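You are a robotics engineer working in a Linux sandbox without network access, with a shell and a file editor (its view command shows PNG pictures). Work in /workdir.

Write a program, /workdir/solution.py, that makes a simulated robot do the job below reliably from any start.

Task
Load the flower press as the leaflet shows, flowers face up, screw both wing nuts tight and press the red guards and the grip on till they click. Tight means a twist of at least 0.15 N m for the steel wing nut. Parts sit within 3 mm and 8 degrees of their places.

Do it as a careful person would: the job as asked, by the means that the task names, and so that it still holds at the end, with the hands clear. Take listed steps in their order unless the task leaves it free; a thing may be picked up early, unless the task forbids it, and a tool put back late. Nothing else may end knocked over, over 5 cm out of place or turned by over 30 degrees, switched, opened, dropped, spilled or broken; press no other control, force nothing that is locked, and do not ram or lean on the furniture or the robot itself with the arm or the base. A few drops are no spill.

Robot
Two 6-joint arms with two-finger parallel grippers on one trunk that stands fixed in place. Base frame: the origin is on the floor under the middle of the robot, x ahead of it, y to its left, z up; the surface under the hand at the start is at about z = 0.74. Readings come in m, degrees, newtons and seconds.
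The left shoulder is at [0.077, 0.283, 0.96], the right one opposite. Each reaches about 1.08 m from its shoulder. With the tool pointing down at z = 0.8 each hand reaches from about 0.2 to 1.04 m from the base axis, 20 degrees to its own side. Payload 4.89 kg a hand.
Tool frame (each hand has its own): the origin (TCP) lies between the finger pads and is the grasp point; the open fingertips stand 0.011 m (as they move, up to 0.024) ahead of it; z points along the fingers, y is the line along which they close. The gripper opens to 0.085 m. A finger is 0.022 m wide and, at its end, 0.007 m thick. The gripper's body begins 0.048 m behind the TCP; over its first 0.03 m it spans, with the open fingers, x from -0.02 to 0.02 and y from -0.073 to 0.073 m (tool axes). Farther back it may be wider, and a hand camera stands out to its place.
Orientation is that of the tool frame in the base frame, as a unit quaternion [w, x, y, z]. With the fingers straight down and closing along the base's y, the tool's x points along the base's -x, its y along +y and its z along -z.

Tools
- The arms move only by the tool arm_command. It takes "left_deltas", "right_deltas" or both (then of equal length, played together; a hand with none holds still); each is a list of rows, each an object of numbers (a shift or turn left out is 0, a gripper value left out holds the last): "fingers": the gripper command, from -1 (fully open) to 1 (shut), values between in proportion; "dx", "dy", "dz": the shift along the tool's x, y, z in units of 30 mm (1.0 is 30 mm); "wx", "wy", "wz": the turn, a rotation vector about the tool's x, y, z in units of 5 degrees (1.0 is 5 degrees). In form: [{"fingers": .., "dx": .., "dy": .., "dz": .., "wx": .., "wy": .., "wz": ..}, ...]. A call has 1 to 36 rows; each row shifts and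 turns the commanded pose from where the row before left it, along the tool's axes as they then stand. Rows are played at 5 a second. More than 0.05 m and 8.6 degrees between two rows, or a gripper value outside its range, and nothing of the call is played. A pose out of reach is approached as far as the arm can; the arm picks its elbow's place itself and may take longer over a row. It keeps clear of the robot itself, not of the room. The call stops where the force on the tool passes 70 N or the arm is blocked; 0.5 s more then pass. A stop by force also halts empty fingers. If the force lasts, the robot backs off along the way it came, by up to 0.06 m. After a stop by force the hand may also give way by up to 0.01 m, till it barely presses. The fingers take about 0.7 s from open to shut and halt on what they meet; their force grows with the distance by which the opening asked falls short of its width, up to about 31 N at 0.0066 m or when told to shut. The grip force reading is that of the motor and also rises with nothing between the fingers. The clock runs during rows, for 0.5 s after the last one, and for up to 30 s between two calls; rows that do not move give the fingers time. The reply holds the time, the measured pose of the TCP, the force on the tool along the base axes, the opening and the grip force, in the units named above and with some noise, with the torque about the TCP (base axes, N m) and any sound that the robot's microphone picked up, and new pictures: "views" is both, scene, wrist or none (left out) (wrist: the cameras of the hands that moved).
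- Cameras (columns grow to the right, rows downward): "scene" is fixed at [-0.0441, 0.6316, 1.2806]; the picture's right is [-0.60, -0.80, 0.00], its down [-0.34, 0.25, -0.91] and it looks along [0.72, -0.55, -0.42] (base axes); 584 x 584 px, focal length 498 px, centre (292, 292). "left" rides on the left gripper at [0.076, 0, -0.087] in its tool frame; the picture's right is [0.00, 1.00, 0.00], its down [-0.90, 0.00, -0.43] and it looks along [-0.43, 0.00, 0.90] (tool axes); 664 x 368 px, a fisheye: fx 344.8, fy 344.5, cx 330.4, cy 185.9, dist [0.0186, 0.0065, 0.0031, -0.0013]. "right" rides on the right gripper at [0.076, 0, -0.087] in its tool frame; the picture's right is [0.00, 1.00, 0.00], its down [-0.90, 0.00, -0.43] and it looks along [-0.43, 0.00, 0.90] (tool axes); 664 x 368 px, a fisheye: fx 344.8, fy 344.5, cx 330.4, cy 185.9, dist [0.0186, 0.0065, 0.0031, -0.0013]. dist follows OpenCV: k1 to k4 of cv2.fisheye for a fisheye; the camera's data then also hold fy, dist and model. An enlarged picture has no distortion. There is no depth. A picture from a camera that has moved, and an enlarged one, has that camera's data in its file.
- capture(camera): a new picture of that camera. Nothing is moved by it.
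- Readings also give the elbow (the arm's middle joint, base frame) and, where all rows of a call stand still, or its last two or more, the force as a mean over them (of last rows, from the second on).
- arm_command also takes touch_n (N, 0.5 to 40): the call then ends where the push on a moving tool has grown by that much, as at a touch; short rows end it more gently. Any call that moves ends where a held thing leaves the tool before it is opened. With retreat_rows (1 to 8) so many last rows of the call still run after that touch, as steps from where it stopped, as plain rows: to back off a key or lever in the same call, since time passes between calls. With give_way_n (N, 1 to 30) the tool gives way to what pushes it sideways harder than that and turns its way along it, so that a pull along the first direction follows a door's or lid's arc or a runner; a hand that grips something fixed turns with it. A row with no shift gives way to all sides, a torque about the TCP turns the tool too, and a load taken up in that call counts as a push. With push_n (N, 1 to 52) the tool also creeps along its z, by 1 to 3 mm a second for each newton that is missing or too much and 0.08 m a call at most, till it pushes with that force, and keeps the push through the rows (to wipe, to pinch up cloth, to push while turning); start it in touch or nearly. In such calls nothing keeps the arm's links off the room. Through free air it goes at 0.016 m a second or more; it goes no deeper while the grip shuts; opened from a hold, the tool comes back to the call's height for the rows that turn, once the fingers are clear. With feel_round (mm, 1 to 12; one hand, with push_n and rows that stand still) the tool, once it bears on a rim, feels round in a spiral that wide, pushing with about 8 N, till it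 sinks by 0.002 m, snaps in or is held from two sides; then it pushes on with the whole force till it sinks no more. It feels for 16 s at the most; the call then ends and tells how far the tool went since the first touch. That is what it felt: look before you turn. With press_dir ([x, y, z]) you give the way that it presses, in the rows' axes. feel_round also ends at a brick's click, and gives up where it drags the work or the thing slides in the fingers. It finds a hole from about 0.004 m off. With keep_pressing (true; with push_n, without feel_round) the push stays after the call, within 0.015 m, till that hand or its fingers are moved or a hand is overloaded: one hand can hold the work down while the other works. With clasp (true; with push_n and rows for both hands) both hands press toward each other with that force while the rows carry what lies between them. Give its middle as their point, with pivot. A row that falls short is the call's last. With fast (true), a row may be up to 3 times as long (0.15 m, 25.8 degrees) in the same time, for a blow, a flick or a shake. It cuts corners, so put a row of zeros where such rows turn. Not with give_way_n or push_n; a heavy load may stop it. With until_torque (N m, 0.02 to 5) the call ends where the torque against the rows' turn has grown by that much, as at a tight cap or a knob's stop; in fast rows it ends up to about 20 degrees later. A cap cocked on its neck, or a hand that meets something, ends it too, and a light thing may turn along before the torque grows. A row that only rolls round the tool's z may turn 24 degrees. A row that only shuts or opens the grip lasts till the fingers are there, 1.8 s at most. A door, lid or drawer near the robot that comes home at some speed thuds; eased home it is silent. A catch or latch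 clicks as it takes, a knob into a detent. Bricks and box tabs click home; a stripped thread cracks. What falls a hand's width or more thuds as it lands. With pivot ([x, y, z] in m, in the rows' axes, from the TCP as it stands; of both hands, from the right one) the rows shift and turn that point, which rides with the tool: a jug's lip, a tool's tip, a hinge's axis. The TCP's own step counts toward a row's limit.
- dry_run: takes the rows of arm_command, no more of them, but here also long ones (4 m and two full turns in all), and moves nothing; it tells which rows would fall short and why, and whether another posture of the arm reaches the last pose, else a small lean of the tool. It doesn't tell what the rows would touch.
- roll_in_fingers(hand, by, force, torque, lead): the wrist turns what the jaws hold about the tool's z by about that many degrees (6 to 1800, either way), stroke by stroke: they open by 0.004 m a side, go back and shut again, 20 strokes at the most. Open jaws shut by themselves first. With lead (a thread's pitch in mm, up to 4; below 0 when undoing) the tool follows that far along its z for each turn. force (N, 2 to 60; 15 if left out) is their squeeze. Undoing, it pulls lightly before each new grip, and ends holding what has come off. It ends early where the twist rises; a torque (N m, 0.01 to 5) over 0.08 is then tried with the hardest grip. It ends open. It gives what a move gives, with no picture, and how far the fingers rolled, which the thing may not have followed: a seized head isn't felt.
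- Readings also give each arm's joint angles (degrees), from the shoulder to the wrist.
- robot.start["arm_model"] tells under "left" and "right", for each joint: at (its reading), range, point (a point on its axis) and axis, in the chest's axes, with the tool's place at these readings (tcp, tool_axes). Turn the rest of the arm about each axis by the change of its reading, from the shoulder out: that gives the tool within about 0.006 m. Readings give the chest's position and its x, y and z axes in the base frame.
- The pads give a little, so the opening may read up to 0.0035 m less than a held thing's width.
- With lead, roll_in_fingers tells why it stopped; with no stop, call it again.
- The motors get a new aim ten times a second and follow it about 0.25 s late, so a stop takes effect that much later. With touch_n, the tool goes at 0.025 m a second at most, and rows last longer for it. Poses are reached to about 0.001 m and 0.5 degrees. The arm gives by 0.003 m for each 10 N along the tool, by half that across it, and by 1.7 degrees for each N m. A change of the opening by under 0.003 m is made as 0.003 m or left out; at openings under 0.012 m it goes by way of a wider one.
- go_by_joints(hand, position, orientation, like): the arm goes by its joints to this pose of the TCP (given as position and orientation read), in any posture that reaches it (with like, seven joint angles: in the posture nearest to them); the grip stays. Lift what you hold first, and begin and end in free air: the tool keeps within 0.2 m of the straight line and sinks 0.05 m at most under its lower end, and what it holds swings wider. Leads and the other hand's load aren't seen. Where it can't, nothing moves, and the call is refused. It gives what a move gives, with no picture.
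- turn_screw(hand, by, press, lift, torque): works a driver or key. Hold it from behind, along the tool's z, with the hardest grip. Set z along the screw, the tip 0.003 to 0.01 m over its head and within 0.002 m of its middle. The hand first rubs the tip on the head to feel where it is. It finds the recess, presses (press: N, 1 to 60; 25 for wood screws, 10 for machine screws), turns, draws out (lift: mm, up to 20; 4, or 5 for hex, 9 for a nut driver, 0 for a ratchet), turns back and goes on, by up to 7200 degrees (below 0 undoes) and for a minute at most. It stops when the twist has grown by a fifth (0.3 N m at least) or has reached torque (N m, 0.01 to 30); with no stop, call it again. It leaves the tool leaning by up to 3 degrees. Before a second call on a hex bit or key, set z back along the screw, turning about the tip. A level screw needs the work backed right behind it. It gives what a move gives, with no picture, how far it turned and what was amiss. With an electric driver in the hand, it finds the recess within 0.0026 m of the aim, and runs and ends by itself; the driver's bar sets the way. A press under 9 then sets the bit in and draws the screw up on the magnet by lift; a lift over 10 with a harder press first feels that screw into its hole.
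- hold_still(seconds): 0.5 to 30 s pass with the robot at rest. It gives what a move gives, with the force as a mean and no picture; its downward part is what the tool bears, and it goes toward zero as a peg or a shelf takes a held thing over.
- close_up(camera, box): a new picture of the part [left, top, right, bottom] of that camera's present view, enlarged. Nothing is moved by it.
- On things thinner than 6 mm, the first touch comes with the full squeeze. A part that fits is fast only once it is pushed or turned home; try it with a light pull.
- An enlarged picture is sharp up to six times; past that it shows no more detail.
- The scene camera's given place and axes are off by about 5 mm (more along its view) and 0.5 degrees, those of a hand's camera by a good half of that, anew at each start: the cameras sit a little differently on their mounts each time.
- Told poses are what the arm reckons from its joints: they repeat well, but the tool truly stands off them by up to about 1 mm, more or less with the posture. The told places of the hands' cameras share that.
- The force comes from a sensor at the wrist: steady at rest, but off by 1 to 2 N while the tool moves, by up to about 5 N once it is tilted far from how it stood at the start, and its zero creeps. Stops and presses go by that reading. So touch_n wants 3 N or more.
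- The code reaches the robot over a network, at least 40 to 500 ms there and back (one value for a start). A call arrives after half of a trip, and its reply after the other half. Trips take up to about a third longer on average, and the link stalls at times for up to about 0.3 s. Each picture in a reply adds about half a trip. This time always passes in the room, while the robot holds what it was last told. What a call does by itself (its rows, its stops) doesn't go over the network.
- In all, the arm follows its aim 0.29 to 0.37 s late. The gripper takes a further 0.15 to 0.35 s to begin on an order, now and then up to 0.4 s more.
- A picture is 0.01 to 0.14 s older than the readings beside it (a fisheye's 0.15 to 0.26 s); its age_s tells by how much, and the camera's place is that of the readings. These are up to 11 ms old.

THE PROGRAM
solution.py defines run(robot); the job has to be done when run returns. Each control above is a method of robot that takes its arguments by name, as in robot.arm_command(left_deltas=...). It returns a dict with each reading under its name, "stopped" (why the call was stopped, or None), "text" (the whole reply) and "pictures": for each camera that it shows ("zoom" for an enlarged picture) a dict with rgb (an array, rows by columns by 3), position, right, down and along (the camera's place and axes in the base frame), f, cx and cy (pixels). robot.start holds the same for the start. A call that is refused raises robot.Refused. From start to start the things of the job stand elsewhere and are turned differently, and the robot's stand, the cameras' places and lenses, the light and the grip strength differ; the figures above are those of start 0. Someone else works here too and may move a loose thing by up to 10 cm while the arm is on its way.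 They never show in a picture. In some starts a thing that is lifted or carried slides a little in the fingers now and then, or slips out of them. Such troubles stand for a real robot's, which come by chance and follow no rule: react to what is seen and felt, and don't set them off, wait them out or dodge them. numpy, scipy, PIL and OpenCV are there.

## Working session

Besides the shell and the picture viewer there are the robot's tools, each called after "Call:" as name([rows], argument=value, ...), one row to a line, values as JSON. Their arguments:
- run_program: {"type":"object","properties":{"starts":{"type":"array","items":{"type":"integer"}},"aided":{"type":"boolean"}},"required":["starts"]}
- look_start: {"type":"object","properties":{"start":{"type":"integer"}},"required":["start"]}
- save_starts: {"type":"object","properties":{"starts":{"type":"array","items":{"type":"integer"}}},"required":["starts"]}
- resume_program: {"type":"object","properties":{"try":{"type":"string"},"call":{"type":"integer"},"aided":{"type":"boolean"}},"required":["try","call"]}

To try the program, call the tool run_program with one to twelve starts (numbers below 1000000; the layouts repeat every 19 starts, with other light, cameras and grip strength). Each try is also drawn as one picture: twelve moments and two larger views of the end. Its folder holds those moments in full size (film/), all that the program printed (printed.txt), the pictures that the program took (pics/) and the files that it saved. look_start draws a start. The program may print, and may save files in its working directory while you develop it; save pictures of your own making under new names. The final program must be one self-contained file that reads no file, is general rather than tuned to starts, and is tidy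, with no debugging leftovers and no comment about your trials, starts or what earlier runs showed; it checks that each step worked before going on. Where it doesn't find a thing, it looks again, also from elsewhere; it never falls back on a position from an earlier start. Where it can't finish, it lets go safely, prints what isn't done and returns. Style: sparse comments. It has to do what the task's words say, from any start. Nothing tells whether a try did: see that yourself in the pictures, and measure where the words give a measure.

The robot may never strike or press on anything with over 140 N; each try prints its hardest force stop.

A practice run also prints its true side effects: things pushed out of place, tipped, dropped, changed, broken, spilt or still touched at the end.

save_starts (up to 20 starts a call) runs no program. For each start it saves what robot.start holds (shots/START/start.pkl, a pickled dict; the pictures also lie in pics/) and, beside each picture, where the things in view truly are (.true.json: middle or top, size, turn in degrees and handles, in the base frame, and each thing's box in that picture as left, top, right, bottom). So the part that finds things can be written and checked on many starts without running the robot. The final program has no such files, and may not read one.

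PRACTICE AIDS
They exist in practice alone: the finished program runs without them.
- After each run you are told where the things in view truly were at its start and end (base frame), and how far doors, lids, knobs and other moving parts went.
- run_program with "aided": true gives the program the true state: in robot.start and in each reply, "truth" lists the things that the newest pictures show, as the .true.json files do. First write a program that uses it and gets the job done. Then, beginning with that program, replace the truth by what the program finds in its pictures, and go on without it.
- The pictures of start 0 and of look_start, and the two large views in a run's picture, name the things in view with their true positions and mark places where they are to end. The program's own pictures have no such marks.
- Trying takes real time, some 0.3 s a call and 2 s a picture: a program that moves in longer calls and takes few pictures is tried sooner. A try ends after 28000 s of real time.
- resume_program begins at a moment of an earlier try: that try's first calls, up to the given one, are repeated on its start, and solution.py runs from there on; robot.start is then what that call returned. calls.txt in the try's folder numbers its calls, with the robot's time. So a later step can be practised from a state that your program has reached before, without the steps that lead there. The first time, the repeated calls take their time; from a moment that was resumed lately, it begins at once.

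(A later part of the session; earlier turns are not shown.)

```bash
cd /workdir; sed -n 300,600p src/h_job.py; cat dev/dbg.py
```

```text
        return self.plan(thing, [place for place in places if apart(place.pose.p, thing.pose.p) > 0.03][:400])

    def workable(self, press, reserve=0.0):
        space = self.space(self.press)
        return handy(self.arms, press, reserve) and all(any(teams(self.arms, press, x, space, reserve)) for x in (-STUD_X, STUD_X))

    def nearer_press(self):
        """A move that brings the press within easy reach."""
        press, yaw = self.press, heading(self.press.pose.R[:, 0])
        places = self.spots(press, press.pose.p, [(abs(d) / 40, turn(Z, yaw + d)) for d in range(-90, 91, 15)], 0.005, 0.01)
        places = list(itertools.islice((p for p in places if handy(self.arms, press.at(p.pose), 0.008)), 400))
        return self.onward(press, places, lambda moved: self.workable(moved, 0.008), 12)

    def clear_round(self, thing):
        """Sets aside one of the things that lie next to this one."""
        points = thing.cloud()[::3]
        gaps = [(cdist(points, other.cloud()).min(), other) for other in self.things if other is not thing]
        for other in [other for gap, other in sorted(gaps, key=lambda entry: entry[0]) if gap < 0.06]:
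            if not self.confirm(other):
                return
            rests = [(0, turn(Z, yaw) @ (other.pose.R if other.kind in HOME else LEVEL)) for yaw in YAWS]
            places = (place for place in self.spots(other, other.middle, rests, 0.008)
                      if cdist(place.pose(other.shape.points[::5]), points).min() > 0.07)
            move = self.plan(other, list(itertools.islice(places, 400)))
            if move:
                return self.shift(other, move)
        raise Trouble(f'there is no way to move the {thing.name}')

    # ------------------------------------------------------------ handling

    def take(self, thing, move):
        arm, hold, grasp = move.arm, HOLDS[thing.kind], move.grasp
        self.travel(arm, thing.pose * grasp.held.inverse() * STANDOFF, (hold.width + SPARE) * MM)
        view = arm.look(thing.middle, thing.shape.size.max() + 0.06)
        pose, quality = fit(thing.shape, thing.pose, [view], (2, 2, 0.5, 1, 1, 2), frame=LEVEL)
        tool = pose * grasp.held.inverse()
        self.failed.append(tool)
        if quality < 0.4 or apart(pose(thing.shape.middle), thing.middle) > 0.004:
            raise Trouble(f'the {thing.name} is not where it was')
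        if arm.feel(tool):
            short = (arm.pose.inverse() * tool).p[2] / MM
            arm.move(arm.aim * Pose(-Z * MM))
            if grasp.depth - short < hold.least:
                arm.move(tool * STANDOFF)
                raise Trouble(f'something is in the way of the fingers at the {thing.name}')
        if abs(arm.grip(0) / MM - hold.width + 0.5) > 3.5:
            arm.grip((hold.width + SPARE) * MM)
            raise Trouble(f'the fingers did not close on the {thing.name}')
        self.failed.pop()
        held = arm.pose.inverse() * pose
        arm.load, arm.clicked = thing.at(Pose(-Y * held(thing.shape.middle)[1]) * held), False
        self.taken = thing, arm.aim
        if thing in self.things:
            self.things.remove(thing)

    def release(self, arm):
        thing = arm.carried
        arm.grip((HOLDS[thing.kind].width + SPARE) * MM)
        return thing

    def set_down(self, arm, goal):
        """Lowers the held thing onto the table at the pose that goal() gives for the hand."""
        self.travel(arm, goal().shifted(Z * 0.03))
        self.see_load(arm)
        if arm.feel(goal().shifted(-Z * 0.002)):
            arm.move(arm.aim.shifted(Z * 0.5 * MM))
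        if arm.pose.p[2] - goal().p[2] > 0.012:
            raise Trouble('something lies on the place that was to be free')
        return self.release(arm)

    def shift(self, thing, move):
        self.take(thing, move)
        self.set_down(move.arm, lambda: move.place.pose * move.arm.load.pose.inverse())
        thing.pose = move.place.pose
        if thing is not self.press:
            self.things.append(thing)

    def put_on(self, step, move):
        """Threads the held part onto its studs, or into its hole, and lets it go there."""
        arm, kind = move.arm, move.arm.load.kind
        seat, entry = self.press.pose.inverse() * move.place.pose, STACK_TOP if kind == 'grip' else STUD_TOP
        goal = lambda z: self.press.pose * seat.shifted(Z * (z - step.z) * MM) * arm.load.pose.inverse()
        height = lambda: self.press.pose.inverse()(arm.carried.pose.p)[2] / MM
        self.offered = seat
        for _ in range(3):
            aside = self.press.pose.R[:, 1] * 0.07 * (kind in BOARDS)
            standoff = min((goal(entry + 22).shifted(s * aside) for s in (-1, 1)), key=lambda pose: apart(pose.p, arm.shoulder))
            self.travel(arm, arm.drawn_in(standoff))
            if not self.fit_press([self.see_load(arm)]):
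                raise Trouble('the press is not where it was')
            arm.move(arm.drawn_in(goal(entry + 8 + 14 * (kind in BOARDS))))
            self.see_load(arm, arm.load.shape.size.max() + 0.04)
            if arm.strain(goal(step.z), -0.008) == np.inf or angle(goal(0).R[:, 2], -Z) > move.place.lean + 10:
                raise Trouble(f'the {step.name} has slid too far in the fingers')
            arm.settle(goal(entry + 3))
            if arm.feel(goal(entry - 9)) and kind not in BOARDS and height() > entry - 3:
                arm.push(8, feel_round=3)
            if height() < entry - 3:
                break
        else:
            raise Trouble(f'the {step.name} does not go on')
        if kind == 'nut':
            arm.feel(goal(step.z - 4), 3)
            arm.push(4, arm.turning(180, goal(0)(arm.load.pose.p), 7.5))
        elif kind not in HOME:
            drop = release_height(arm, move.place._replace(pose=self.press.pose * seat), arm.load.pose,
                                  HOLDS[kind].width, self.space())
            if arm.feel(goal(step.z + (move.drop + 5 if drop is None else drop) + 0.5), 6, 0.006):
                arm.move(arm.aim.shifted(Z * MM))
        self.release(arm)

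    def recover(self):
        """Puts back what a hand still holds, or notes where it has lost it."""
        for arm in self.arms:
            if not arm.load:
                continue
            (thing, tool), width = self.taken, HOLDS[arm.load.kind].width * MM
            if arm.opening > width - 0.006:
                try:
                    self.travel(arm, tool.shifted(Z * 0.03))
                    arm.feel(tool)
                    thing.pose, self.offered = self.release(arm).pose, None
                    self.things += [thing] * (thing is not self.press)
                    continue
                except Trouble:
                    pass
            self.lost = None if thing is self.press else arm.carried.middle
            arm.grip(width + SPARE * MM)

    # ------------------------------------------------------------ the steps

    def bring_press_near(self):
        for _ in range(4):
            if self.workable(self.press):
                return
            self.see_press()
            move = self.nearer_press()
            if move:
                self.shift(self.press, move)
                self.see_press()
            else:
                self.clear_round(self.press)

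    def load(self, step):
        """Does one piece of what is needed to get the step's part in place. Tells whether it is there."""
        if self.offered:
            seat, self.offered = self.offered, None
            part = self.see_part(step, seat, 3)
            if part:
                self.note(part)
                self.lost = self.taken = None
                return True
            self.lost = self.press.pose(seat.p) if self.lost is None else self.lost
        self.bring_press_near()
        thing, seats = self.fetch(step), self.seats(step)
        move = self.plan(thing, seats)
        if move:
            self.take(thing, move)
            self.put_on(step, move)
        elif move := self.detour(thing, seats):
            self.shift(thing, move)
        else:
            self.clear_round(thing)
        return False

    def stroke(self, arm, axis):
        """Half a turn of the nut between the loosely shut fingers. Tells whether it has become tight."""
        zero, end = arm.moment[2], arm.posture(arm.aim)[1] + 180
        arm.grip(FORK)
        for _ in range(25):
            twist, left = arm.moment[2] - zero, wrap(end - arm.posture(arm.aim)[1] - 90) + 90
            if twist > TIGHT or left < (-8 if twist > 0.1 else 3):
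                break
            if twist > 0.1:
                arm.follow(arm.turning(1, axis), still=3)
            else:
                arm.follow(arm.turning(left, axis), until_torque=0.25)
        arm.grip(FORK_OPEN)
        return twist > TIGHT

    def tighten(self, step, attempt):
        nut = self.see_part(step, self.parts[-1].pose, 4) if attempt else self.parts[-1]
        options = list(teams(self.arms, self.press, step.x, self.space(self.press)))
        if not nut or not options:
            self.bring_press_near()
            raise Trouble('the nut cannot be worked on')
        worker, helper, stop = options[min(2 * attempt, len(options) - 1)]
        wings = heading((self.press.pose * nut.pose).R[:, 0])
        forks = [over_press(self.press, step.x, HOME['nut'] + 4.4 + finger_reach(FORK) / MM, downward(wings + d))
                 for d in range(0, 360, 10) if abs(wrap(d, 180)) <= 20]
        fork = min(forks, key=lambda pose: abs(worker.posture(pose)[1] + 90))
        self.travel(helper, stop * STANDOFF, 0.0)
        helper.feel(stop)
        try:
            self.travel(worker, worker.drawn_in(fork.shifted(Z * 0.04)), FORK_OPEN, beside=True)
            before = self.press.pose([step.x * MM, 0, 0])
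            if not self.fit_press([worker.look()]):
                raise Trouble('the press is not where it was')
            fork = fork.shifted(self.press.pose([step.x * MM, 0, 0]) - before)
            if worker.feel(fork.shifted(Z * MM)):
                raise Trouble('the fingers do not come down beside the nut')
            worker.settle(fork)
            for _ in range(20):
                tight = self.stroke(worker, fork.p)
                if tight:
                    break
                worker.move(fork)
        finally:
            worker.grip(FORK_OPEN)
            helper.move(stop * STANDOFF)
            self.rest(worker)
        nut = self.see_part(step, Pose([*nut.pose.p[:2], HOME['nut'] * MM]), 2)
        if nut:
            self.note(nut)
        return bool(nut) and tight

    def press_home(self, step, attempt):
        part = self.see_part(step, self.parts[-1].pose, 3) if attempt else self.parts[-1]
        if not part:
            raise Trouble(f'the {step.name} is not seen on the press')
        if not any(arm.clicked for arm in self.arms):
            space, top = self.space(), (part.pose.p[2] + part.shape.size[2] + finger_reach(0)) / MM
            poses = [(arm, over_press(self.press, step.x, top, downward(yaw))) for arm in self.arms for yaw in range(-90, 91, 15)]
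            arm, tool = min(poses, key=lambda p: p[0].strain(p[1]) + 5 * (space.room(p[0], p[1].shifted(Z * 0.006), 0) < 3))
            self.travel(arm, arm.drawn_in(tool.shifted(Z * 0.025)), 0.0)
            if not arm.feel(tool.shifted(-Z * 0.004)):
                raise Trouble(f'the fingers missed the {step.name}')
            for newtons in (12, 22, 32, 42, 52, 52):
                if not arm.clicked:
                    arm.push(newtons)
            arm.move(tool.shifted(Z * 0.012))
        part = self.see_part(step, Pose([*part.pose.p[:2], HOME[step.name] * MM]), 2)
        if part:
            self.note(part)
        return bool(part) and any(arm.clicked for arm in self.arms)

    def persist(self, action, tries):
        for attempt in range(tries):
            try:
                if action(attempt):
                    return
            except Trouble as trouble:
                print(f'Trying again: {trouble}.')
                self.recover()
        raise GiveUp('it failed too often')

    def do(self):
        self.persist(lambda _: self.look_around() or True, 2)
        for step in STEPS:
            self.persist(lambda _: self.load(step), 12)
            if step.name in HOME:
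                finish = self.tighten if step.name == 'nut' else self.press_home
                self.persist(lambda attempt: finish(step, attempt), 4)
            self.todo.remove(step)

    def withdraw(self):
        self.recover()
        for arm in self.arms:
            self.rest(arm)


def run(robot):
    job = Job(robot)
    try:
        job.do()
    except (GiveUp, robot.Refused) as reason:
        print(f'Stopped: {reason}. Not done: {", ".join(step.name for step in job.todo)}.')
    try:
        job.withdraw()
    except (Trouble, robot.Refused) as reason:
        print(f'The hands could not go to rest: {reason}.')


import pickle,time,sys,traceback,inspect as _inspect
LOG=[]; OUT=open('log.txt','w'); STATE=dict(t=0,calls=0,depth=0); FITS=[]
np.set_printoptions(precision=2,suppress=True,linewidth=250)
def say(*a): print('%6.1f #%d'%(STATE['t'],STATE['calls']),' '*STATE['depth'],*a,file=OUT,flush=True)
def ps(p): return '(%.1f %.1f %.1f y%.1f t%.1f)'%(*(p.p*1000),heading(p.R[:,0]),angle(p.R[:,2],Z))
def tp(p): return '(%.1f %.1f %.1f y%.0f t%.1f)'%(*(p.p*1000),lean_and_yaw(p.R)[1],angle(p.R[:,2],-Z))
def brief(x):
    if isinstance(x,Thing): return '%s%s q%.2f'%(x.name,ps(x.pose),x.quality)
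    if isinstance(x,Pose): return ps(x)
    if isinstance(x,Arm): return x.name
    if isinstance(x,Move): return 'Move[%s c%.1f d%.1f drop%d to%s]'%(x.arm.name,x.cost,x.grasp.depth,x.drop,ps(x.place.pose))
    if isinstance(x,Step): return '%s@%d,%.0f'%x
    if isinstance(x,View): return 'v%d'%x.n
    if isinstance(x,(list,tuple)): return '['+','.join(map(brief,x))+']' if len(x)<9 else '[%d]'%len(x)
    if isinstance(x,float): return '%.3f'%x
    return '' if callable(x) else str(x)
class Spy:
    def __init__(s,r): s.r=r; s.start=r.start; s.Refused=r.Refused
    def __getattr__(s,n):
        def f(**k):
            r=getattr(s.r,n)(**k); STATE['calls']+=1; STATE['t']=r.get('time',STATE['t']); STATE['truth']=r.get('truth',None)
            extra=[l[:150] for l in r['text'].split('\n') if l and not l.startswith(('left','right','chest','time','truth'))] if n=='arm_command' else []
            if extra or 'push_n' in k or 'until_torque' in k:
                h='left' if 'left_deltas' in k else 'right'
                say('.',h[0],{a:b for a,b in k.items() if 'deltas' not in a and a!='press_dir'},np.round(np.array(r[h+'_position'])*1e3,1),'F',r[h+'_contact_force'],'M',r[h+'_moment'],'w',r[h+'_grip_width'],*extra)
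            return r
        return f
_look=Arm.look
def _dlook(self,*a,**k):
    v=_look(self,*a,**k); v.n=len(LOG)
    LOG.append(dict(position=v.told.p,right=v.told.R[:,0],down=v.told.R[:,1],along=v.told.R[:,2],f=v.f,cx=v.centre[0],cy=v.centre[1],
        enc=cv2.imencode('.jpg',v.rgb,[1,94,cv2.IMWRITE_JPEG_SAMPLING_FACTOR,cv2.IMWRITE_JPEG_SAMPLING_FACTOR_444])[1],tag=sys._getframe(1).f_code.co_name,hand=self.name,tool=(v.tool.p,v.tool.R),opening=v.opening,error=self.camera_error.copy(),time=self.reply['time'],truth=STATE.get('truth')))
    return v
Arm.look=_dlook
def _mark(name):
    f=globals()[name]
    def g(shape,start,views,*a,**k):
        r=f(shape,start,views,*a,**k); who=sys._getframe(1).f_code.co_name
        if who not in('best_of','<listcomp>','calibrate') and sys._getframe(2).f_code.co_name not in('find_boards','find_small'):
            p0=start if name=='fit' else start[0][0]; m=shape.middle
            say('~',who,name,brief(views),'q%.2f'%r[1],'d',(r[0](m)-p0(m))*1e3,'rot',np.degrees(Rotation.from_matrix(r[0].R@p0.R.T).as_rotvec()).round(1))
            for v in views: FITS.append((v.n,who,r[1],r[0](outline(shape,r[0],v)[0])))
        return r
    globals()[name]=g
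_mark('fit'); _mark('best_of')
def _wrap(cls,name,enter=True):
    f=getattr(cls,name)
    def g(self,*a,**k):
        if enter: say('>',name,*map(brief,a))
        STATE['depth']+=1
        try: r=f(self,*a,**k)
        except Exception as e:
            STATE['depth']-=1; say('!',name,repr(e)); raise
        STATE['depth']-=1
        if name=='take': say('= took',brief(a[1].arm.load),'tool',tp(a[1].arm.pose),'w',a[1].arm.opening)
        elif name=='release': say('= release',brief(r),'rel',ps(STATE['job'].press.pose.inverse()*r.pose),'tool',tp(a[0].pose))
        elif name=='calibrate': say('= cal',a[0].camera_error)
        elif name in('look_around','search'): say('= things',*['\n      '+brief(t) for t in self.known()] if name=='look_around' else '','missing',dict(self.missing()))
        elif name=='see_press': say('= press',ps(self.press.pose))
        elif name=='inspect': say('= inspect',r,brief(a[0]))
        elif r is not None or not enter: say('=',name,brief(r))
        return r
    setattr(cls,name,g)
for n in('look_around','search','look_for_lost','calibrate','clear_round','take','set_down','put_on','recover','load','tighten','press_home','withdraw'): _wrap(Job,n)
for n in('inspect','see_part','see_press','release','detour','nearer_press'): _wrap(Job,n,False)
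_init=Job.__init__
def _dinit(self,robot): _init(self,robot); STATE['job']=self
Job.__init__=_dinit
_run=run
def run(robot):
    t0=time.time()
    try: _run(Spy(robot))
    except Exception: traceback.print_exc(); say(traceback.format_exc())
    finally:
        pickle.dump(LOG,open('log.pkl','wb')); pickle.dump(FITS,open('fits.pkl','wb'))
        print('END t=%.0f calls=%d pics=%d real=%.0f left=%d'%(STATE['t'],STATE['calls'],len(LOG),time.time()-t0,len(STATE['job'].todo)))
```

```bash
cd /workdir; cat src/b_cam.py src/c_shapes.py src/d_fit.py
```

```text
# ---------------------------------------------------------------- cameras

CAMERA_MOUNT = Pose([0.076, 0, -0.087], np.array([[0, 1, 0], [-0.9025, 0, -0.4308], [-0.4308, 0, 0.9025]]).T)


class View:
    def __init__(self, picture, error, tool=None, opening=None):
        axes = np.array([picture[k] for k in ('right', 'down', 'along')], float).T
        self.told = Pose(picture['position'], Rotation.from_matrix(axes).as_matrix())
        self.tool, self.opening, self.error = tool, opening, error
        self.correct()
        self.rgb = picture['rgb']
        self.f = picture['f']
        self.centre = np.array([picture['cx'], picture['cy']])
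        self.dist = picture.get('dist')

    def correct(self):
        self.pose = self.told.nudged(self.error)

    def project(self, points):
        q = (points - self.pose.p) @ self.pose.R
        if self.dist is None:
            return self.centre + self.f * q[..., :2] / np.maximum(q[..., 2:], 1e-6)
        t = np.arctan2(np.linalg.norm(q[..., :2], axis=-1, keepdims=True), q[..., 2:])
        bend = 1 + sum(k * t ** (2 * i + 2) for i, k in enumerate(self.dist))
        return self.centre + self.f * t * bend * unit(q[..., :2])

    def rays(self, pixels):
        q = (np.asarray(pixels, float) - self.centre) / self.f
        return np.concatenate([q, np.ones_like(q[..., :1])], -1) @ self.pose.R.T

    def on_level(self, pixels, z):
        rays, eye = self.rays(pixels), self.pose.p
        return eye + rays * (z - eye[2]) / rays[..., 2:]


# ---------------------------------------------------------------- the parts (sizes in mm, z = 0 at each part's foot)

def ring(radius, z, x=0.0, n=28):
    t = np.linspace(0, 2 * np.pi, n, endpoint=False)
    return np.stack([x + radius * np.cos(t), radius * np.sin(t), np.full(n, float(z))], 1) * MM


def lathe(*profile, x=0.0):
    return np.vstack([ring(radius, z, x) for radius, z in profile])


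def box(xs, ys, zs):
    return np.array(list(itertools.product(xs, ys, zs)), float) * MM


def slab(length, width, height, corner):
    rounded = lathe((corner, 0), (corner, height))[::2]
    return np.vstack([rounded + offset for offset in box((corner - length / 2, length / 2 - corner),
                                                         (corner - width / 2, width / 2 - corner), (0,))])


def wing(side):
    outline = ((6.8, 2.4), (11.8, 4.3), (18.6, 12), (17.8, 17.7), (13.3, 17.7), (6.6, 9))
    return np.array([(side * x, y, z) for x, z in outline for y in (-1.8, 1.8)]) * MM


def skin(piece):
    """Points on a convex piece's surface, about 5 mm apart."""
    spans = [np.linspace(low, high, int((high - low) / MM / 5) + 2) for low, high in zip(piece.min(0), piece.max(0))]
    points, faces = box(*spans) / MM, ConvexHull(piece).equations
    outside = (points @ faces[:, :3].T + faces[:, 3]).max(1)
    return np.vstack([points[(outside < 0.3 * MM) & (outside > -2.5 * MM)], piece[::max(1, len(piece) // 25)]])


class Shape:
    """Convex pieces whose joint outline is seen, rims on its faces, screens that hide them, and further shapes."""

    def __init__(self, pieces, rims=(), screens=(), extras=()):
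        self.pieces, self.rims, self.screens, self.extras = list(pieces), list(rims), list(screens), list(extras)
        self.points = np.vstack(self.pieces)
        self.size = np.ptp(self.points, axis=0)
        self.middle = (self.points.min(0) + self.points.max(0)) / 2

    @cached_property
    def cloud(self):
        return np.vstack([skin(piece) for piece in self.pieces + self.screens])

    def behind(self, screens):
        return Shape(self.pieces, self.rims, self.screens + list(screens), self.extras)


STUD_X, STUD_TOP, BASE_TOP, SHEET, STACK_TOP = 61, 100, 16, 3.96, 63.6
BOARDS = ('sheet', 'top', 'base')


def stud(foot, x=0.0):
    return Shape([lathe((2.85, foot), (2.85, STUD_TOP - 1.2), (1.8, STUD_TOP), x=x)], [ring(1.8, STUD_TOP, x)])


def press_shape(parts=()):
    """The press with these parts, whose poses are given in its frame."""
    level = BASE_TOP + sum(SHEET if part.kind == 'sheet' else 12 for part in parts if part.kind in BOARDS)
    fittings = [piece for part in parts if part.kind not in BOARDS for piece in part.pieces()]
    studs = [stud(level, x) for x in (-STUD_X, STUD_X)]
    screens = [s.points for s in studs] + fittings
    extras = [s.behind(fittings) for s in studs]
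    extras += [Shape(part.pieces(), map(part.pose, part.shape.rims), screens) for part in parts if part.kind == 'top']
    board = np.vstack([slab(170, 56, BASE_TOP - 1.5, 2), slab(167.5, 53.5, BASE_TOP, 2)])
    stack = [slab(157, 48.5, level, 2) if level > 60 else slab(151, 46.5, level, 2)] * bool(parts)
    return Shape([board], screens=stack + screens, extras=extras)


SHAPES = {
    'base': press_shape(),
    'sheet': Shape([slab(150, 45, 4, 2)], [ring(3.75, 4, x) for x in (-STUD_X, STUD_X)]),
    'top': Shape([slab(156, 48, 12, 3)], [ring(3.75, 12, x) for x in (-STUD_X, 0, STUD_X)]),
    'washer': Shape([lathe((11.6, 0), (12, 0.4), (12, 4.6), (11.6, 5))], [ring(4.4, 0), ring(4.4, 5)]),
    'nut': Shape([lathe((7.2, 0), (7.2, 9)), wing(-1), wing(1)], [ring(3.1, 0), ring(3.1, 9)]),
    'guard': Shape([lathe((7, 0), (7, 13), (4, 16))], [ring(4, 16), ring(3, 0)]),
    'grip': Shape([lathe((3, 0), (3.9, 1), (3.9, 10)), lathe((8, 10), (8, 18.2)),
                   lathe((8, 18.2), (14, 22.2), (14, 30), (9.3, 35))], [ring(9.3, 35)]),
}
SHAPES['head'] = Shape(SHAPES['grip'].pieces[1:], SHAPES['grip'].rims)


class Thing:
    def __init__(self, kind, pose, name=None, quality=0.0):
        self.kind, self.pose, self.name, self.quality = kind, pose, name or kind, quality
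        self.shape, self.step = SHAPES[kind], None

    @property
    def middle(self):
        return self.pose(self.shape.middle)

    def at(self, pose):
        other = copy.copy(self)
        other.pose = pose
        return other

    def pieces(self):
        return [self.pose(piece) for piece in self.shape.pieces + self.shape.screens]

    def cloud(self):
        return self.pose(self.shape.cloud)


def finger_reach(opening):
    """How far the fingertips stand ahead of the TCP."""
    return 0.011 + 0.0572 * (np.sqrt(1 - ((opening / 2 - 0.0052) / 0.0572) ** 2) - 0.758)


def gripper_boxes(opening):
    """The hand as boxes (x range, y range, z range in mm of the tool frame): body, wrist, camera, then the fingers."""
    half, tip = opening / 2 / MM, finger_reach(opening) / MM
    boxes = [((-20, 20), (-45, 45), (-78, -48)), ((-40, 40), (-45, 45), (-300, -78)), ((40, 98), (-18, 18), (-112, -70))]
    for s in (-1, 1):
        boxes += [((-11, 11), sorted((s * half, s * (half + 7.5))), (tip - 38, tip)),
                  ((-9, 9), sorted((s * half, s * (half + 14))), (tip - 38, tip - 7)),
                  ((-14, 14), sorted((s * half, s * (half + 31))), (-75, tip - 36))]
    return np.array(boxes, float)


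# ---------------------------------------------------------------- fitting a shape to the edges in pictures

def covered(view, pieces, margin=0):
    """A mask of the pixels that these convex pieces (base frame) cover."""
    mask = np.zeros(view.rgb.shape[:2], np.uint8)
    camera = view.pose
    for piece in pieces:
        piece = piece[(piece - camera.p) @ camera.R[:, 2] > 0.005]
        if len(piece) > 2:
            pixels = np.clip(view.project(piece), -9000, 9000)
            cv2.fillConvexPoly(mask, cv2.convexHull(np.round(pixels * 8).astype(np.int32)), 1, shift=3)
    if margin:
        mask = ndimage.maximum_filter(mask, 2 * int(margin) + 1)
    return mask > 0


def lookup(image, pixels, outside=0):
    x, y = np.moveaxis(np.round(pixels).astype(int), -1, 0)
    inside = (x >= 0) & (y >= 0) & (x < image.shape[1]) & (y < image.shape[0])
    return np.where(inside, image[np.where(inside, y, 0), np.where(inside, x, 0)], outside)


def prepare(view):
    """Adds to a view its smoothed picture and the mask of what the hand hides."""
    fingers = [view.tool(box(*b)) for b in gripper_boxes(view.opening)[3:]]
    view.hidden = covered(view, fingers, max(3, view.f * 0.008))
    view.smooth = cv2.GaussianBlur(np.sqrt(view.rgb.astype(np.float32) + 8) * 16, (0, 0), 0.9)
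    view.channels = None
    return view


def masked(view, thing):
    other = copy.copy(view)
    other.hidden = view.hidden | covered(view, thing.pieces(), max(3, view.f * 0.008))
    return other


def hull(piece, pose, view):
    pixels = view.project(pose(piece)).astype(np.float32)
    order = cv2.convexHull(pixels, returnPoints=False)[:, 0]
    return piece[order], pixels[order]


def within(polygon, pixels, margin):
    sides = np.roll(polygon, -1, 0) - polygon
    inward = unit(sides[:, ::-1] * [-1, 1])
    return (np.einsum('psk,sk->ps', pixels[:, None] - polygon, inward) > -margin).all(1)


def outline(shape, pose, view, samples=260):
    """Points (part frame) on the visible outline and rims, with their normals in the picture."""
    solids = [hull(piece, pose, view) for piece in shape.pieces]
    screens = [hull(piece, pose, view)[1] for piece in shape.screens]
    eye = pose.inverse()(view.pose.p)
    loops = solids + [(rim, view.project(pose(rim))) for rim in shape.rims
                      if unit(eye - rim[0])[2] * np.sign(rim[0, 2] - shape.middle[2] + 1e-6) > 0.15]
    lengths = [np.linalg.norm(np.roll(pixels, -1, 0) - pixels, axis=1) for _, pixels in loops]
    spacing = sum(map(np.sum, lengths)) / samples
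    found = [outline(extra, pose, view, samples // 3) for extra in shape.extras]
    for i, ((corners, pixels), length) in enumerate(zip(loops, lengths)):
        ends, solid = np.cumsum(length), i < len(solids)
        along = np.arange(0, ends[-1], max(1.5, spacing if solid else spacing / 3))
        k = np.searchsorted(ends, along, side='right')
        after = (k + 1) % len(corners)
        share = 1 - (ends[k] - along) / (length[k] + 1e-9)
        points = corners[k] + share[:, None] * (corners[after] - corners[k])
        seen = view.project(pose(points))
        keep = ~lookup(view.hidden, seen, True)
        for other in screens + [polygon for j, (_, polygon) in enumerate(solids) if solid and j != i]:
            keep &= ~within(other, seen, 1.5)
        found.append((points[keep], unit((pixels[after] - pixels[k])[:, ::-1] * [1, -1])[keep]))
    return tuple(map(np.vstack, zip(*found)))


def find_edges(view, pixels, normals, reach):
    """For each point: where along its normal, within reach pixels, the best edge lies, and its strength."""
    stride = max(0.5, reach / 12)
    offsets = np.arange(-reach - 3 * stride, reach + 3.1 * stride, stride)
    profile = 0
    for side in (-1.5, 0, 1.5):
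        at = pixels[:, None] + normals[:, None] * offsets[:, None] + (normals[:, ::-1] * [side, -side])[:, None]
        profile = profile + cv2.remap(view.smooth, at.astype(np.float32), None, cv2.INTER_LINEAR,
                                      borderMode=cv2.BORDER_REPLICATE) / 3
    slope = ndimage.gaussian_filter1d(profile, 0.8, axis=1, order=1) / stride
    grey = slope.mean(2, keepdims=True)
    slope = np.sqrt(grey[..., 0] ** 2 + 3 * np.sum((slope - grey) ** 2, 2))
    peaks = (slope[:, 1:-1] >= slope[:, :-2]) & (slope[:, 1:-1] > slope[:, 2:])
    merit = np.sqrt(slope[:, 1:-1]) * peaks * np.exp(-0.5 * (offsets[1:-1] / reach) ** 2)
    k, rows = merit.argmax(1) + 1, np.arange(len(pixels))
    a, b, c = slope[rows, k - 1], slope[rows, k], slope[rows, k + 1]
    shift = np.clip(0.5 * (a - c) / np.minimum(a - 2 * b + c, -1e-6), -0.5, 0.5)
    return offsets[k] + shift * stride, b * peaks[rows, k - 1]


def edge_marks(shape, pose, view, reach):
    """Outline points, their normals, the edges found within reach (m), and pixels per metre."""
    points, normals = outline(shape, pose, view)
    if len(points) < 8:
        return None
    pixels = view.project(pose(points))
    scale = view.f / max(0.02, np.mean((pose(points) - view.pose.p) @ view.pose.R[:, 2]))
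    offset, strength = find_edges(view, pixels, normals, max(2.0, reach * scale))
    return points, normals, pixels + normals * offset[:, None], np.minimum(1, strength / 2), scale


def misfit(marks, pose, view):
    points, normals, edges, weight, scale = marks
    return np.sum((view.project(pose(points)) - edges) * normals, 1) / scale


def improve(errors, strength, step):
    """One robust Gauss-Newton step; the unknowns are in units of how far they may be off."""
    slopes = np.stack([errors(step + 0.01 * e) for e in np.eye(len(step))], 1)
    now = errors(step)
    slopes, change = (slopes - now[:, None]) / 0.01, np.zeros(len(step))
    for _ in range(6):
        weighted = slopes.T * (0.1 * strength / (1 + (now + slopes @ change) ** 2) ** 2)
        change = -np.linalg.solve(weighted @ slopes + np.eye(len(step)), weighted @ now + step)
    return step + change


def pivot_of(shape, pose, frame):
    pivot = Pose(pose(shape.middle), pose.R if frame is None else frame)
    return pivot, pivot.inverse() * pose


def fit(shape, pose, views, freedom, reaches=(4, 2.5, 1.5, 1, 0.6), frame=None):
    """The pose that best lays the shape on the edges, and the share of its outline that lies on one.

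    freedom: how far the first pose may be off, in mm along and degrees about the part's or the frame's axes.
    """
    (pivot, inner), step = pivot_of(shape, pose, frame), np.zeros(6)
    place = lambda step: pivot.nudged(step * freedom) * inner
    for reach in np.array(reaches) * MM:
        found = [(m, v) for v in views for m in [edge_marks(shape, place(step), v, reach)] if m]
        if not found:
            return pose, 0.0
        errors = lambda s: np.concatenate([misfit(m, p, v) for p in [place(s)] for m, v in found]) / (0.35 * reach)
        step = improve(errors, np.concatenate([m[3] for m, _ in found]), step)
    return place(step), agreement(shape, place(step), views)


def agreement(shape, pose, views):
    hits = []
    for view in views:
        marks = edge_marks(shape, pose, view, 2.5 * MM)
        if marks:
            near = np.abs(misfit(marks, pose, view)) < max(0.5 * MM, 1 / marks[4])
            hits.append(near * marks[3])
    return float(np.concatenate(hits).mean()) if hits else 0.0
```

```bash
cd /workdir; cat src/e_find.py
```

```text
# ---------------------------------------------------------------- finding things

BINS = 12


def gradients(image):
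    """Edge strength (0 to 1, soft shadows left out) and the direction across the edge."""
    gx, gy = (cv2.Sobel(image, cv2.CV_32F, dx, 1 - dx, scale=1 / 8) for dx in (1, 0))
    product = lambda a, b: cv2.transform(a * b, np.full((1, 3), 3.0)) - 8 / 9 * (a @ np.ones(3, 'f')) * (b @ np.ones(3, 'f'))
    along, across = product(gx, gx) - product(gy, gy), 2 * product(gx, gy)
    strength = np.hypot(along, across) ** 0.5
    strength = np.maximum(strength - 0.7 * cv2.GaussianBlur(strength, (0, 0), 2.5), 0)
    return strength ** 2 / (strength ** 2 + 4), np.arctan2(across, along) / 2


def facing(direction, radians):
    """Near 1 where the direction is within some 15 degrees of this one."""
    square = np.cos(direction - np.float32(radians)) ** 2
    fourth = square * square
    return fourth * fourth * fourth


def edge_channels(view):
    """Maps of about 1 mm a pixel that tell how near an edge of each direction is, and their scale."""
    if view.channels is None:
        scale = min(1, (view.pose.p[2] - TABLE) / MM / view.f)
        strength, direction = gradients(cv2.resize(view.smooth, None, fx=scale, fy=scale, interpolation=cv2.INTER_AREA))
        maps = [cv2.dilate(strength * facing(direction, k * np.pi / BINS), np.ones((3, 3))) for k in range(BINS)]
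        view.channels = cv2.GaussianBlur(np.stack(maps, -1), (0, 0), 1.0), scale
    return view.channels


def sees(view, points):
    return ~lookup(view.hidden, view.project(points), True)


def showing(views, points, most=4):
    shares = [(sees(view, points).mean() / (1 + np.linalg.norm(view.pose.p - points.mean(0))), view) for view in views]
    return [view for share, view in sorted(shares, key=lambda s: -s[0])[:most] if share > 0.3]


def from_above(view, image, grid):
    return cv2.remap(image, view.project(grid).astype(np.float32), None, cv2.INTER_LINEAR)


def level_grid(centre, reach, z, step):
    steps = np.arange(-reach, reach + step / 2, step)
    return np.stack(np.broadcast_arrays(centre[0] + steps[None], centre[1] + steps[:, None], z), -1)


def in_work_area(points):
    return (points[..., 0] > 0.4) & (points[..., 0] < 1.1) & (np.abs(points[..., 1]) < 0.68)


def peaks(score, size, floor, most):
    rows, columns = np.nonzero((score == cv2.dilate(score, np.ones((size, size)))) & (score > floor))
    return sorted(zip(rows, columns), key=lambda at: -score[at])[:most]


def oblongs(view, size, z):
    """Scores and poses of the outlines of about this length and width that the view shows on this level."""
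    step, middle = 1.5 * MM, view.on_level(np.array(view.hidden.shape[::-1]) / 2, z)
    grid = level_grid(middle, min(0.27, 0.8 * np.linalg.norm(middle - view.pose.p)), z, step)
    seen = cv2.erode(sees(view, grid).astype(np.float32), np.ones((5, 5)))
    strength, direction = gradients(from_above(view, cv2.GaussianBlur(view.smooth, (0, 0), view.f / 800), grid))
    n = len(grid)
    best, best_yaw = np.zeros((n, n), np.float32), np.zeros((n, n))
    for yaw in range(0, 180, 3):
        rotation = cv2.getRotationMatrix2D(((n - 1) / 2, (n - 1) / 2), yaw, 1)
        score = 1
        for axis, order, slack, power in ((0, 1, 3, 1 / 3), (1, -1, 7, 1 / 6)):
            response = strength * facing(direction, np.radians(yaw + 90 - 90 * axis)) * seen + 0.12 * (1 - seen)
            response = cv2.dilate(cv2.warpAffine(response, rotation, (n, n)), np.ones((3, 1)[::order]))
            response = cv2.blur(response, (int(0.85 * size[axis] / step) | 1, 1)[::order])
            response = 0.8 * cv2.dilate(response, np.ones((slack, 1)[::order])) + 0.2 * response + 1e-3
            half = round(size[1 - axis] / 2 / step)
            score = score * cv2.pow(np.roll(response, half, axis) * np.roll(response, -half, axis), power)
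        score = cv2.warpAffine(score, rotation, (n, n), flags=cv2.INTER_LINEAR | cv2.WARP_INVERSE_MAP)
        best_yaw[score > best] = yaw
        best = np.maximum(best, score)
    return [(best[at], Pose(grid[at], turn(Z, best_yaw[at]))) for at in peaks(best * seen * in_work_area(grid), 17, 0.4, 10)]


def lumps(views, grid, known):
    """Places of the grid where edges of all directions gather, outside the known things."""
    total, count = np.zeros(grid.shape[:2], np.float32), 0.3
    for view in views:
        channels, scale = edge_channels(view)
        blocked = view.hidden | covered(view, [piece for thing in known for piece in thing.pieces()], 4 / scale)
        clear = cv2.resize(np.float32(~blocked), channels.shape[1::-1])[..., None]
        pooled = cv2.GaussianBlur(channels * clear, (0, 0), 7)
        roundness = cv2.resize(np.exp(np.log(pooled + 1e-3).mean(2)), view.hidden.shape[::-1])
        seen = sees(view, grid)
        total, count = total + from_above(view, roundness, grid) * seen, count + seen
    score = cv2.GaussianBlur(np.float32(total / count), (0, 0), 1.5) * in_work_area(grid)
    return [grid[at] for at in peaks(score, 11, 0.09, 200)]


def search(shape, pose, views, spread, rounds, frame=None, count=400):
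    """The pose within the spread (mm and degrees along and about the part's axes) whose outline meets most edges."""
    random, spread, score = np.random.default_rng(0), np.array(spread, float), 0.0
    for _ in range(rounds):
        pivot, inner = pivot_of(shape, pose, frame)
        steps = random.uniform(-1, 1, (count, 6)) * spread * (np.arange(count) > 0)[:, None]
        turns = pivot.R @ Rotation.from_rotvec(np.radians(steps[:, 3:])).as_matrix()
        places = pivot(steps[:, :3] * MM)
        total, weight = np.zeros(count), 15.0
        for view in views:
            points, normals = outline(shape, pose, view, 50)
            channels, scale = edge_channels(view)
            pixels = view.project(inner(points) @ turns.transpose(0, 2, 1) + places[:, None]) * scale + scale / 2
            x, y = np.moveaxis(np.clip(pixels, 0, np.array(channels.shape[1::-1]) - 1).astype(int), -1, 0)
            bins = np.round(np.arctan2(normals[:, 1], normals[:, 0]) / np.pi * BINS).astype(int) % BINS
            total += channels[y, x, bins].sum(1)
            weight += len(points)
        k = total.argmax()
        pose, score, spread = Pose(places[k], turns[k]) * inner, total[k] / weight, spread / 2
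    return pose, score


def best_of(shape, guesses, views, finalists=3, frame=None):
    """The best pose near any of these (pose, spread) guesses, and its quality from 0 to 1."""
    rough = [search(shape, pose, views, spread, 1, frame) + (np.array(spread),) for pose, spread in guesses]
    results = []
    for pose, _, spread in sorted(rough, key=lambda r: -r[1])[:finalists]:
        pose, score = search(shape, pose, views, spread * 0.6, 2, frame)
        pose, share = fit(shape, pose, views, np.minimum(spread, (2, 2, 2, 8, 8, 8)), (2, 1.2, 0.8, 0.6), frame)
        results.append((pose, (score + share) / 2))
    return max(results, key=lambda r: r[1])


def calibrate(things, views):
    """Finds how one hand's camera truly sits, together with the poses of these things."""
    first, step = [thing.pose for thing in things], np.zeros(6 + 6 * len(things))
    pairs = [(thing, view) for thing in things for view in views if sees(view, thing.pose(thing.shape.points)).mean() > 0.4]

    def apply(step):
        views[0].error[:] = step[:6] * (3, 3, 6, 0.5, 0.5, 0.5)
        for view in views:
            view.correct()
        for thing, pose, own in zip(things, first, step[6:].reshape(-1, 6)):
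            thing.pose = pose.nudged(8 * own)

    found = [(edge_marks(t.shape, best_of(t.shape, [(t.pose, (18, 14, 8, 3, 2, 2))], [v])[0], v, 1.5 * MM), t, v) for t, v in pairs]
    for reach in np.array((20, 8, 4, 2.5, 1.5, 1, 0.6)) * MM:
        if reach < 3 * MM:
            found = [(edge_marks(t.shape, t.pose, v, reach), t, v) for t, v in pairs]
        found = [entry for entry in found if entry[0]]
        errors = lambda s: apply(s) or np.concatenate([misfit(m, t.pose, v) for m, t, v in found]) / (0.35 * reach)
        step = improve(errors, np.concatenate([m[3] for m, _, _ in found]), step)
        apply(step)
    return np.percentile([agreement(thing.shape, thing.pose, [view]) for thing, view in pairs], 25)


def tint(rgb):
    """Log red over green, log blue over green, and log green."""
    logs = np.log(rgb.astype(np.float32) + 8)
    return np.stack([logs[..., 0] - logs[..., 1], logs[..., 2] - logs[..., 1], logs[..., 1]], -1)


def wood(view):
    tints = tint(view.rgb[::6, ::6][~view.hidden[::6, ::6]])
    likely = tints[(np.abs(tints[:, 0] - 0.15) < 0.13) & (np.abs(tints[:, 1] + 0.32) < 0.17) & (tints[:, 2] > 4.6)]
    return np.median(np.vstack([likely] + [(0.12, -0.28, 5.2)] * 200), 0)


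FLOWERS = {'pink': (-0.21, -0.69, -0.55), 'yellow': (-0.14, -0.25, -1.39),
           'blue': (-1.35, -1.01, -0.48), 'purple': (-0.85, -1.2, -0.58)}


def flower_on(sheet, views):
    """The colour of the flower on a sheet's upper face and the end that it points to, or None."""
    points = box(range(-46, 47), range(-16, 17), (4,))
    along, marks = [], []
    for view in views:
        seen = points[sees(view, sheet.pose(points))]
        if len(seen) > len(points) / 3:
            logs = np.log(from_above(view, view.rgb, sheet.pose(seen)[None])[0].astype(float) + 8)
            along.append(seen[:, 0])
            marks.append(logs - np.median(logs[logs.sum(1) >= np.median(logs.sum(1))], 0))
    if not marks:
        return None
    along, marks = np.concatenate(along), np.vstack(marks)
    leaves = (marks[:, 1] - np.maximum(marks[:, 0], marks[:, 2]) > 0.12) & (marks[:, 1] < -0.15)
    petals = (marks.min(1) < -0.4) & ~leaves & (np.ptp(marks, axis=1) > 0.25)
    if min(leaves.mean(), petals.mean()) < 0.015:
        return None
    colour = np.median(marks[petals], 0)
    return min(FLOWERS, key=lambda name: angle(colour, FLOWERS[name])), np.sign(along[petals].mean() - along[leaves].mean())


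def identify(thing, views):
    """Whether the thing has the colours of its kind. A sheet gets its name, and its x toward the flower."""
    tints = []
    for view in views:
        inside = covered(view, [thing.pose(piece) for piece in thing.shape.pieces]) & ~view.hidden
        inside = cv2.erode(inside.view(np.uint8), np.ones((3, 3))) > 0
        if inside.sum() > 20:
            tints.append(np.median(tint(view.rgb[inside][::3]), 0) - wood(view))
    if not tints:
        return False
    (red, blue, light), bluest, yellowest = np.median(tints, 0), np.max(tints, 0)[1], np.min(tints, 0)[1]
    green, dark = red < -0.3 and blue < 0.22, red > 0.15 and light < -0.55 and blue > -0.3
    if thing.kind == 'sheet' and not green:
        name, end = flower_on(thing, views) or ('divider' if red > 0.04 and yellowest < -0.12 else 'blank', 1)
        thing.name, thing.pose = name, thing.pose * Pose(R=turn(Z, 180 * (end < 0)))
    return {'sheet': not (green or dark), 'base': dark, 'top': green, 'guard': red > 0.55,
            'nut': red < 0.04 and bluest > 0.1, 'washer': -0.15 < red < 0.55 and yellowest < -0.6,
            'grip': abs(red) < 0.17 and -0.4 < blue < 0.05}[thing.kind]


def lying(yaw):
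    return turn(Z, yaw) @ turn(X, 90)


YAWS = range(0, 360, 30)
RESTS = {
    'washer': [(np.eye(3), (8, 8, 6, 40, 40, 0))] + [(lying(yaw), (8, 6, 8, 15, 15, 0)) for yaw in YAWS[:6]],
    'nut': [(lying(yaw), (8, 4, 8, 10, 15, 15)) for yaw in YAWS] + [(turn(Z, yaw), (8, 8, 4, 5, 5, 15)) for yaw in YAWS[:6]],
    'guard': [(R, (7, 7, 4, 5, 5, 0)) for R in (np.eye(3), turn(X, 180))] + [(lying(yaw), (7, 4, 7, 5, 15, 0)) for yaw in YAWS],
    'grip': [(lying(yaw), (10, 4, 13, 15, 15, 0)) for yaw in YAWS] + [(R, (10, 10, 6, 5, 5, 0)) for R in (np.eye(3), turn(X, 180))],
}
SURE = {'sheet': 0.6, 'top': 0.6, 'base': 0.5, 'washer': 0.5, 'nut': 0.52, 'guard': 0.45, 'grip': 0.47}


def examine(thing, views):
    """Takes the thing's pose anew from views of about its place. Tells whether it is there."""
    shape = thing.shape
    if thing.kind in BOARDS:
        guesses = [(thing.pose, (8, 8, 3, 1, 1, 4) if thing.kind == 'base' else (8, 5, 8, roll, roll / 2, 3)) for roll in (4, 24)]
    else:
        guesses = [(thing.pose, (3, 3, 3, 8, 8, 8 * (thing.kind == 'nut')))]
        guesses += [(Pose(thing.middle, R) * Pose(-shape.middle), spread) for R, spread in RESTS[thing.kind]]
    thing.pose, thing.quality = best_of(shape, guesses, views, 5 if thing.kind == 'grip' else 3)
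    if thing.kind == 'washer' and thing.pose.R[2, 2] < 0:
        thing.pose = thing.pose * Pose(2 * shape.middle, turn(X, 180))
    return thing.quality > SURE[thing.kind] and identify(thing, views)


def distinct(things):
    kept = []
    for thing in sorted(things, key=lambda thing: -thing.quality):
        if not any(np.linalg.norm(other.middle - thing.middle) < min(0.02, thing.shape.size[0]) for other in kept):
            kept.append(thing)
    return kept


def coincide(thing, other):
    """Whether the two would take up the same room."""
    if thing.kind in BOARDS and other.kind not in BOARDS:
        return False
    inside = np.abs(other.pose.inverse()(thing.middle) - other.shape.middle) < other.shape.size / 2 + 0.001
    return inside.all() or thing.kind == other.kind and thing.name == other.name and np.linalg.norm(thing.middle - other.middle) < 0.012


def find_boards(kinds, views, levels):
    """The boards of these kinds that the views show with their upper faces about on these levels."""
    sizes = {kind: tuple(SHAPES['base' if kind == 'base' else 'sheet'].size) for kind in kinds}
    outlines = {size: [o for view in views for z in levels for o in oblongs(view, size, z)] for size in set(sizes.values())}
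    things = []
    for kind in kinds:
        drop = Z * (SHAPES[kind].size[2] if kind != 'top' else 0.005)
        for thing in distinct(Thing(kind, pose.shifted(-drop), quality=score) for score, pose in outlines[sizes[kind]]):
            seeing = showing(views, thing.pose(thing.shape.points))
            if identify(thing, seeing[:1]) and examine(thing, seeing):
                things.append(thing)
    return distinct(things)


def find_press(press, parts, views):
    """The press's pose, by the outline of whatever lies on top of it."""
    board = ([press] + [part for part in parts if part.kind in BOARDS])[-1]
    z = TABLE + board.shape.size[2] + (0 if board is press else board.pose.p[2])
    found = [pose for view in views for _, pose in oblongs(view, board.shape.size, z)] + [press.pose]
    yaw = heading(press.pose.R[:, 0])
    guesses = [(Pose([*pose.p[:2], TABLE], turn(Z, yaw + wrap(heading(pose.R[:, 0]) - yaw, 180))), (7, 5, 0.5, 0, 0, 4))
               for pose in found if apart(pose.p, press.pose.p) < 0.25]
    return best_of(press.shape, guesses, views, 5)[0]


def find_small(kinds, views, spots):
    things = []
    for spot, kind in itertools.product(spots, kinds):
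        thing = Thing(kind, Pose(spot + Z * 0.005 * (kind == 'grip') - SHAPES[kind].middle))
        seeing = showing(views, spot + box((-15, 15), (-15, 15), (0,)), 3)
        if seeing and examine(thing, seeing):
            things.append(thing)
    return distinct(things)


class Ground:
    """A map of the table: where it is bare, how high rails and unknown things are, and what stands behind the work."""
    STEP, RAIL, LUMP = 3 * MM, 8 * MM, 19 * MM

    def __init__(self):
        self.grid = level_grid((0.75, 0), 0.7, TABLE + 0.004, self.STEP)
        self.height = np.zeros(self.grid.shape[:2])
        self.inside = np.zeros(self.height.shape, bool)
        self.table, self.walls = self.inside.copy(), np.zeros((0, 3))

    def cells(self, points):
        return (np.asarray(points)[..., :2] - self.grid[0, 0, :2]) / self.STEP

    def fill(self, points):
        mask = np.zeros(self.height.shape, np.uint8)
        return cv2.fillConvexPoly(mask, cv2.convexHull(np.round(self.cells(points)).astype(np.int32)), 1) > 0

    def update(self, views, things, whole):
        edges, foreign, count = (np.zeros(self.height.shape) for _ in range(3))
        for view in views:
            blocked = view.hidden | covered(view, [piece for thing in things for piece in thing.pieces()], view.f / 60)
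            seen = ~lookup(blocked, view.project(self.grid), True)
            edges += seen * from_above(view, cv2.dilate(gradients(view.smooth)[0], np.ones((5, 5))), self.grid)
            foreign += seen * (np.abs(tint(from_above(view, view.rgb, self.grid)) - wood(view))[..., :2].max(2) > 0.13)
            count += seen
        solid = lambda mask, size: ndimage.binary_opening(ndimage.binary_closing(mask, np.ones((3, 3))), np.ones((size, size)))
        rough, foreign = solid(edges > 0.4 * count, 4), foreign > 0.7 * count
        self.height = np.where(count > 0, np.where(rough & solid(foreign, 4), self.LUMP, self.RAIL * rough), self.height)
        for thing in things:
            cloud = thing.cloud()
            self.height[self.fill(cloud)] = self.RAIL * (thing.middle[2] - TABLE > thing.shape.middle[2] + 0.003
                                                         and thing.kind in ('sheet', 'top', 'washer'))
        if whole:
            cloud, foreign = np.vstack([thing.cloud() for thing in things]), solid(foreign, 11)
            among = self.fill(cloud)
            self.inside |= self.fill(box(*np.stack([cloud.min(0), cloud.max(0)], 1)) / MM) & ~foreign | among
            tall = foreign & ~among & (self.grid[..., 0] > np.median([thing.middle[0] for thing in things]) + 0.1)
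            self.table = among | (ndimage.distance_transform_edt(~among) * self.STEP < 0.22) & ~ndimage.maximum_filter(foreign, 7)
            rise = 3 * ndimage.distance_transform_edt(tall) * self.STEP
            self.walls = (self.grid + Z * rise[..., None])[::3, ::3][(tall & (rise < 0.25))[::3, ::3]]

    def points(self, height):
        return self.grid[(self.height == height) & self.inside] * [1, 1, 0] + Z * (TABLE + height)

    def bareness(self, things):
        """For each cell, how far the table is bare around it."""
        taken = (self.height > 0) | ~self.inside
        for thing in things:
            taken |= self.fill(thing.cloud())
        return ndimage.distance_transform_edt(~taken) * self.STEP
```

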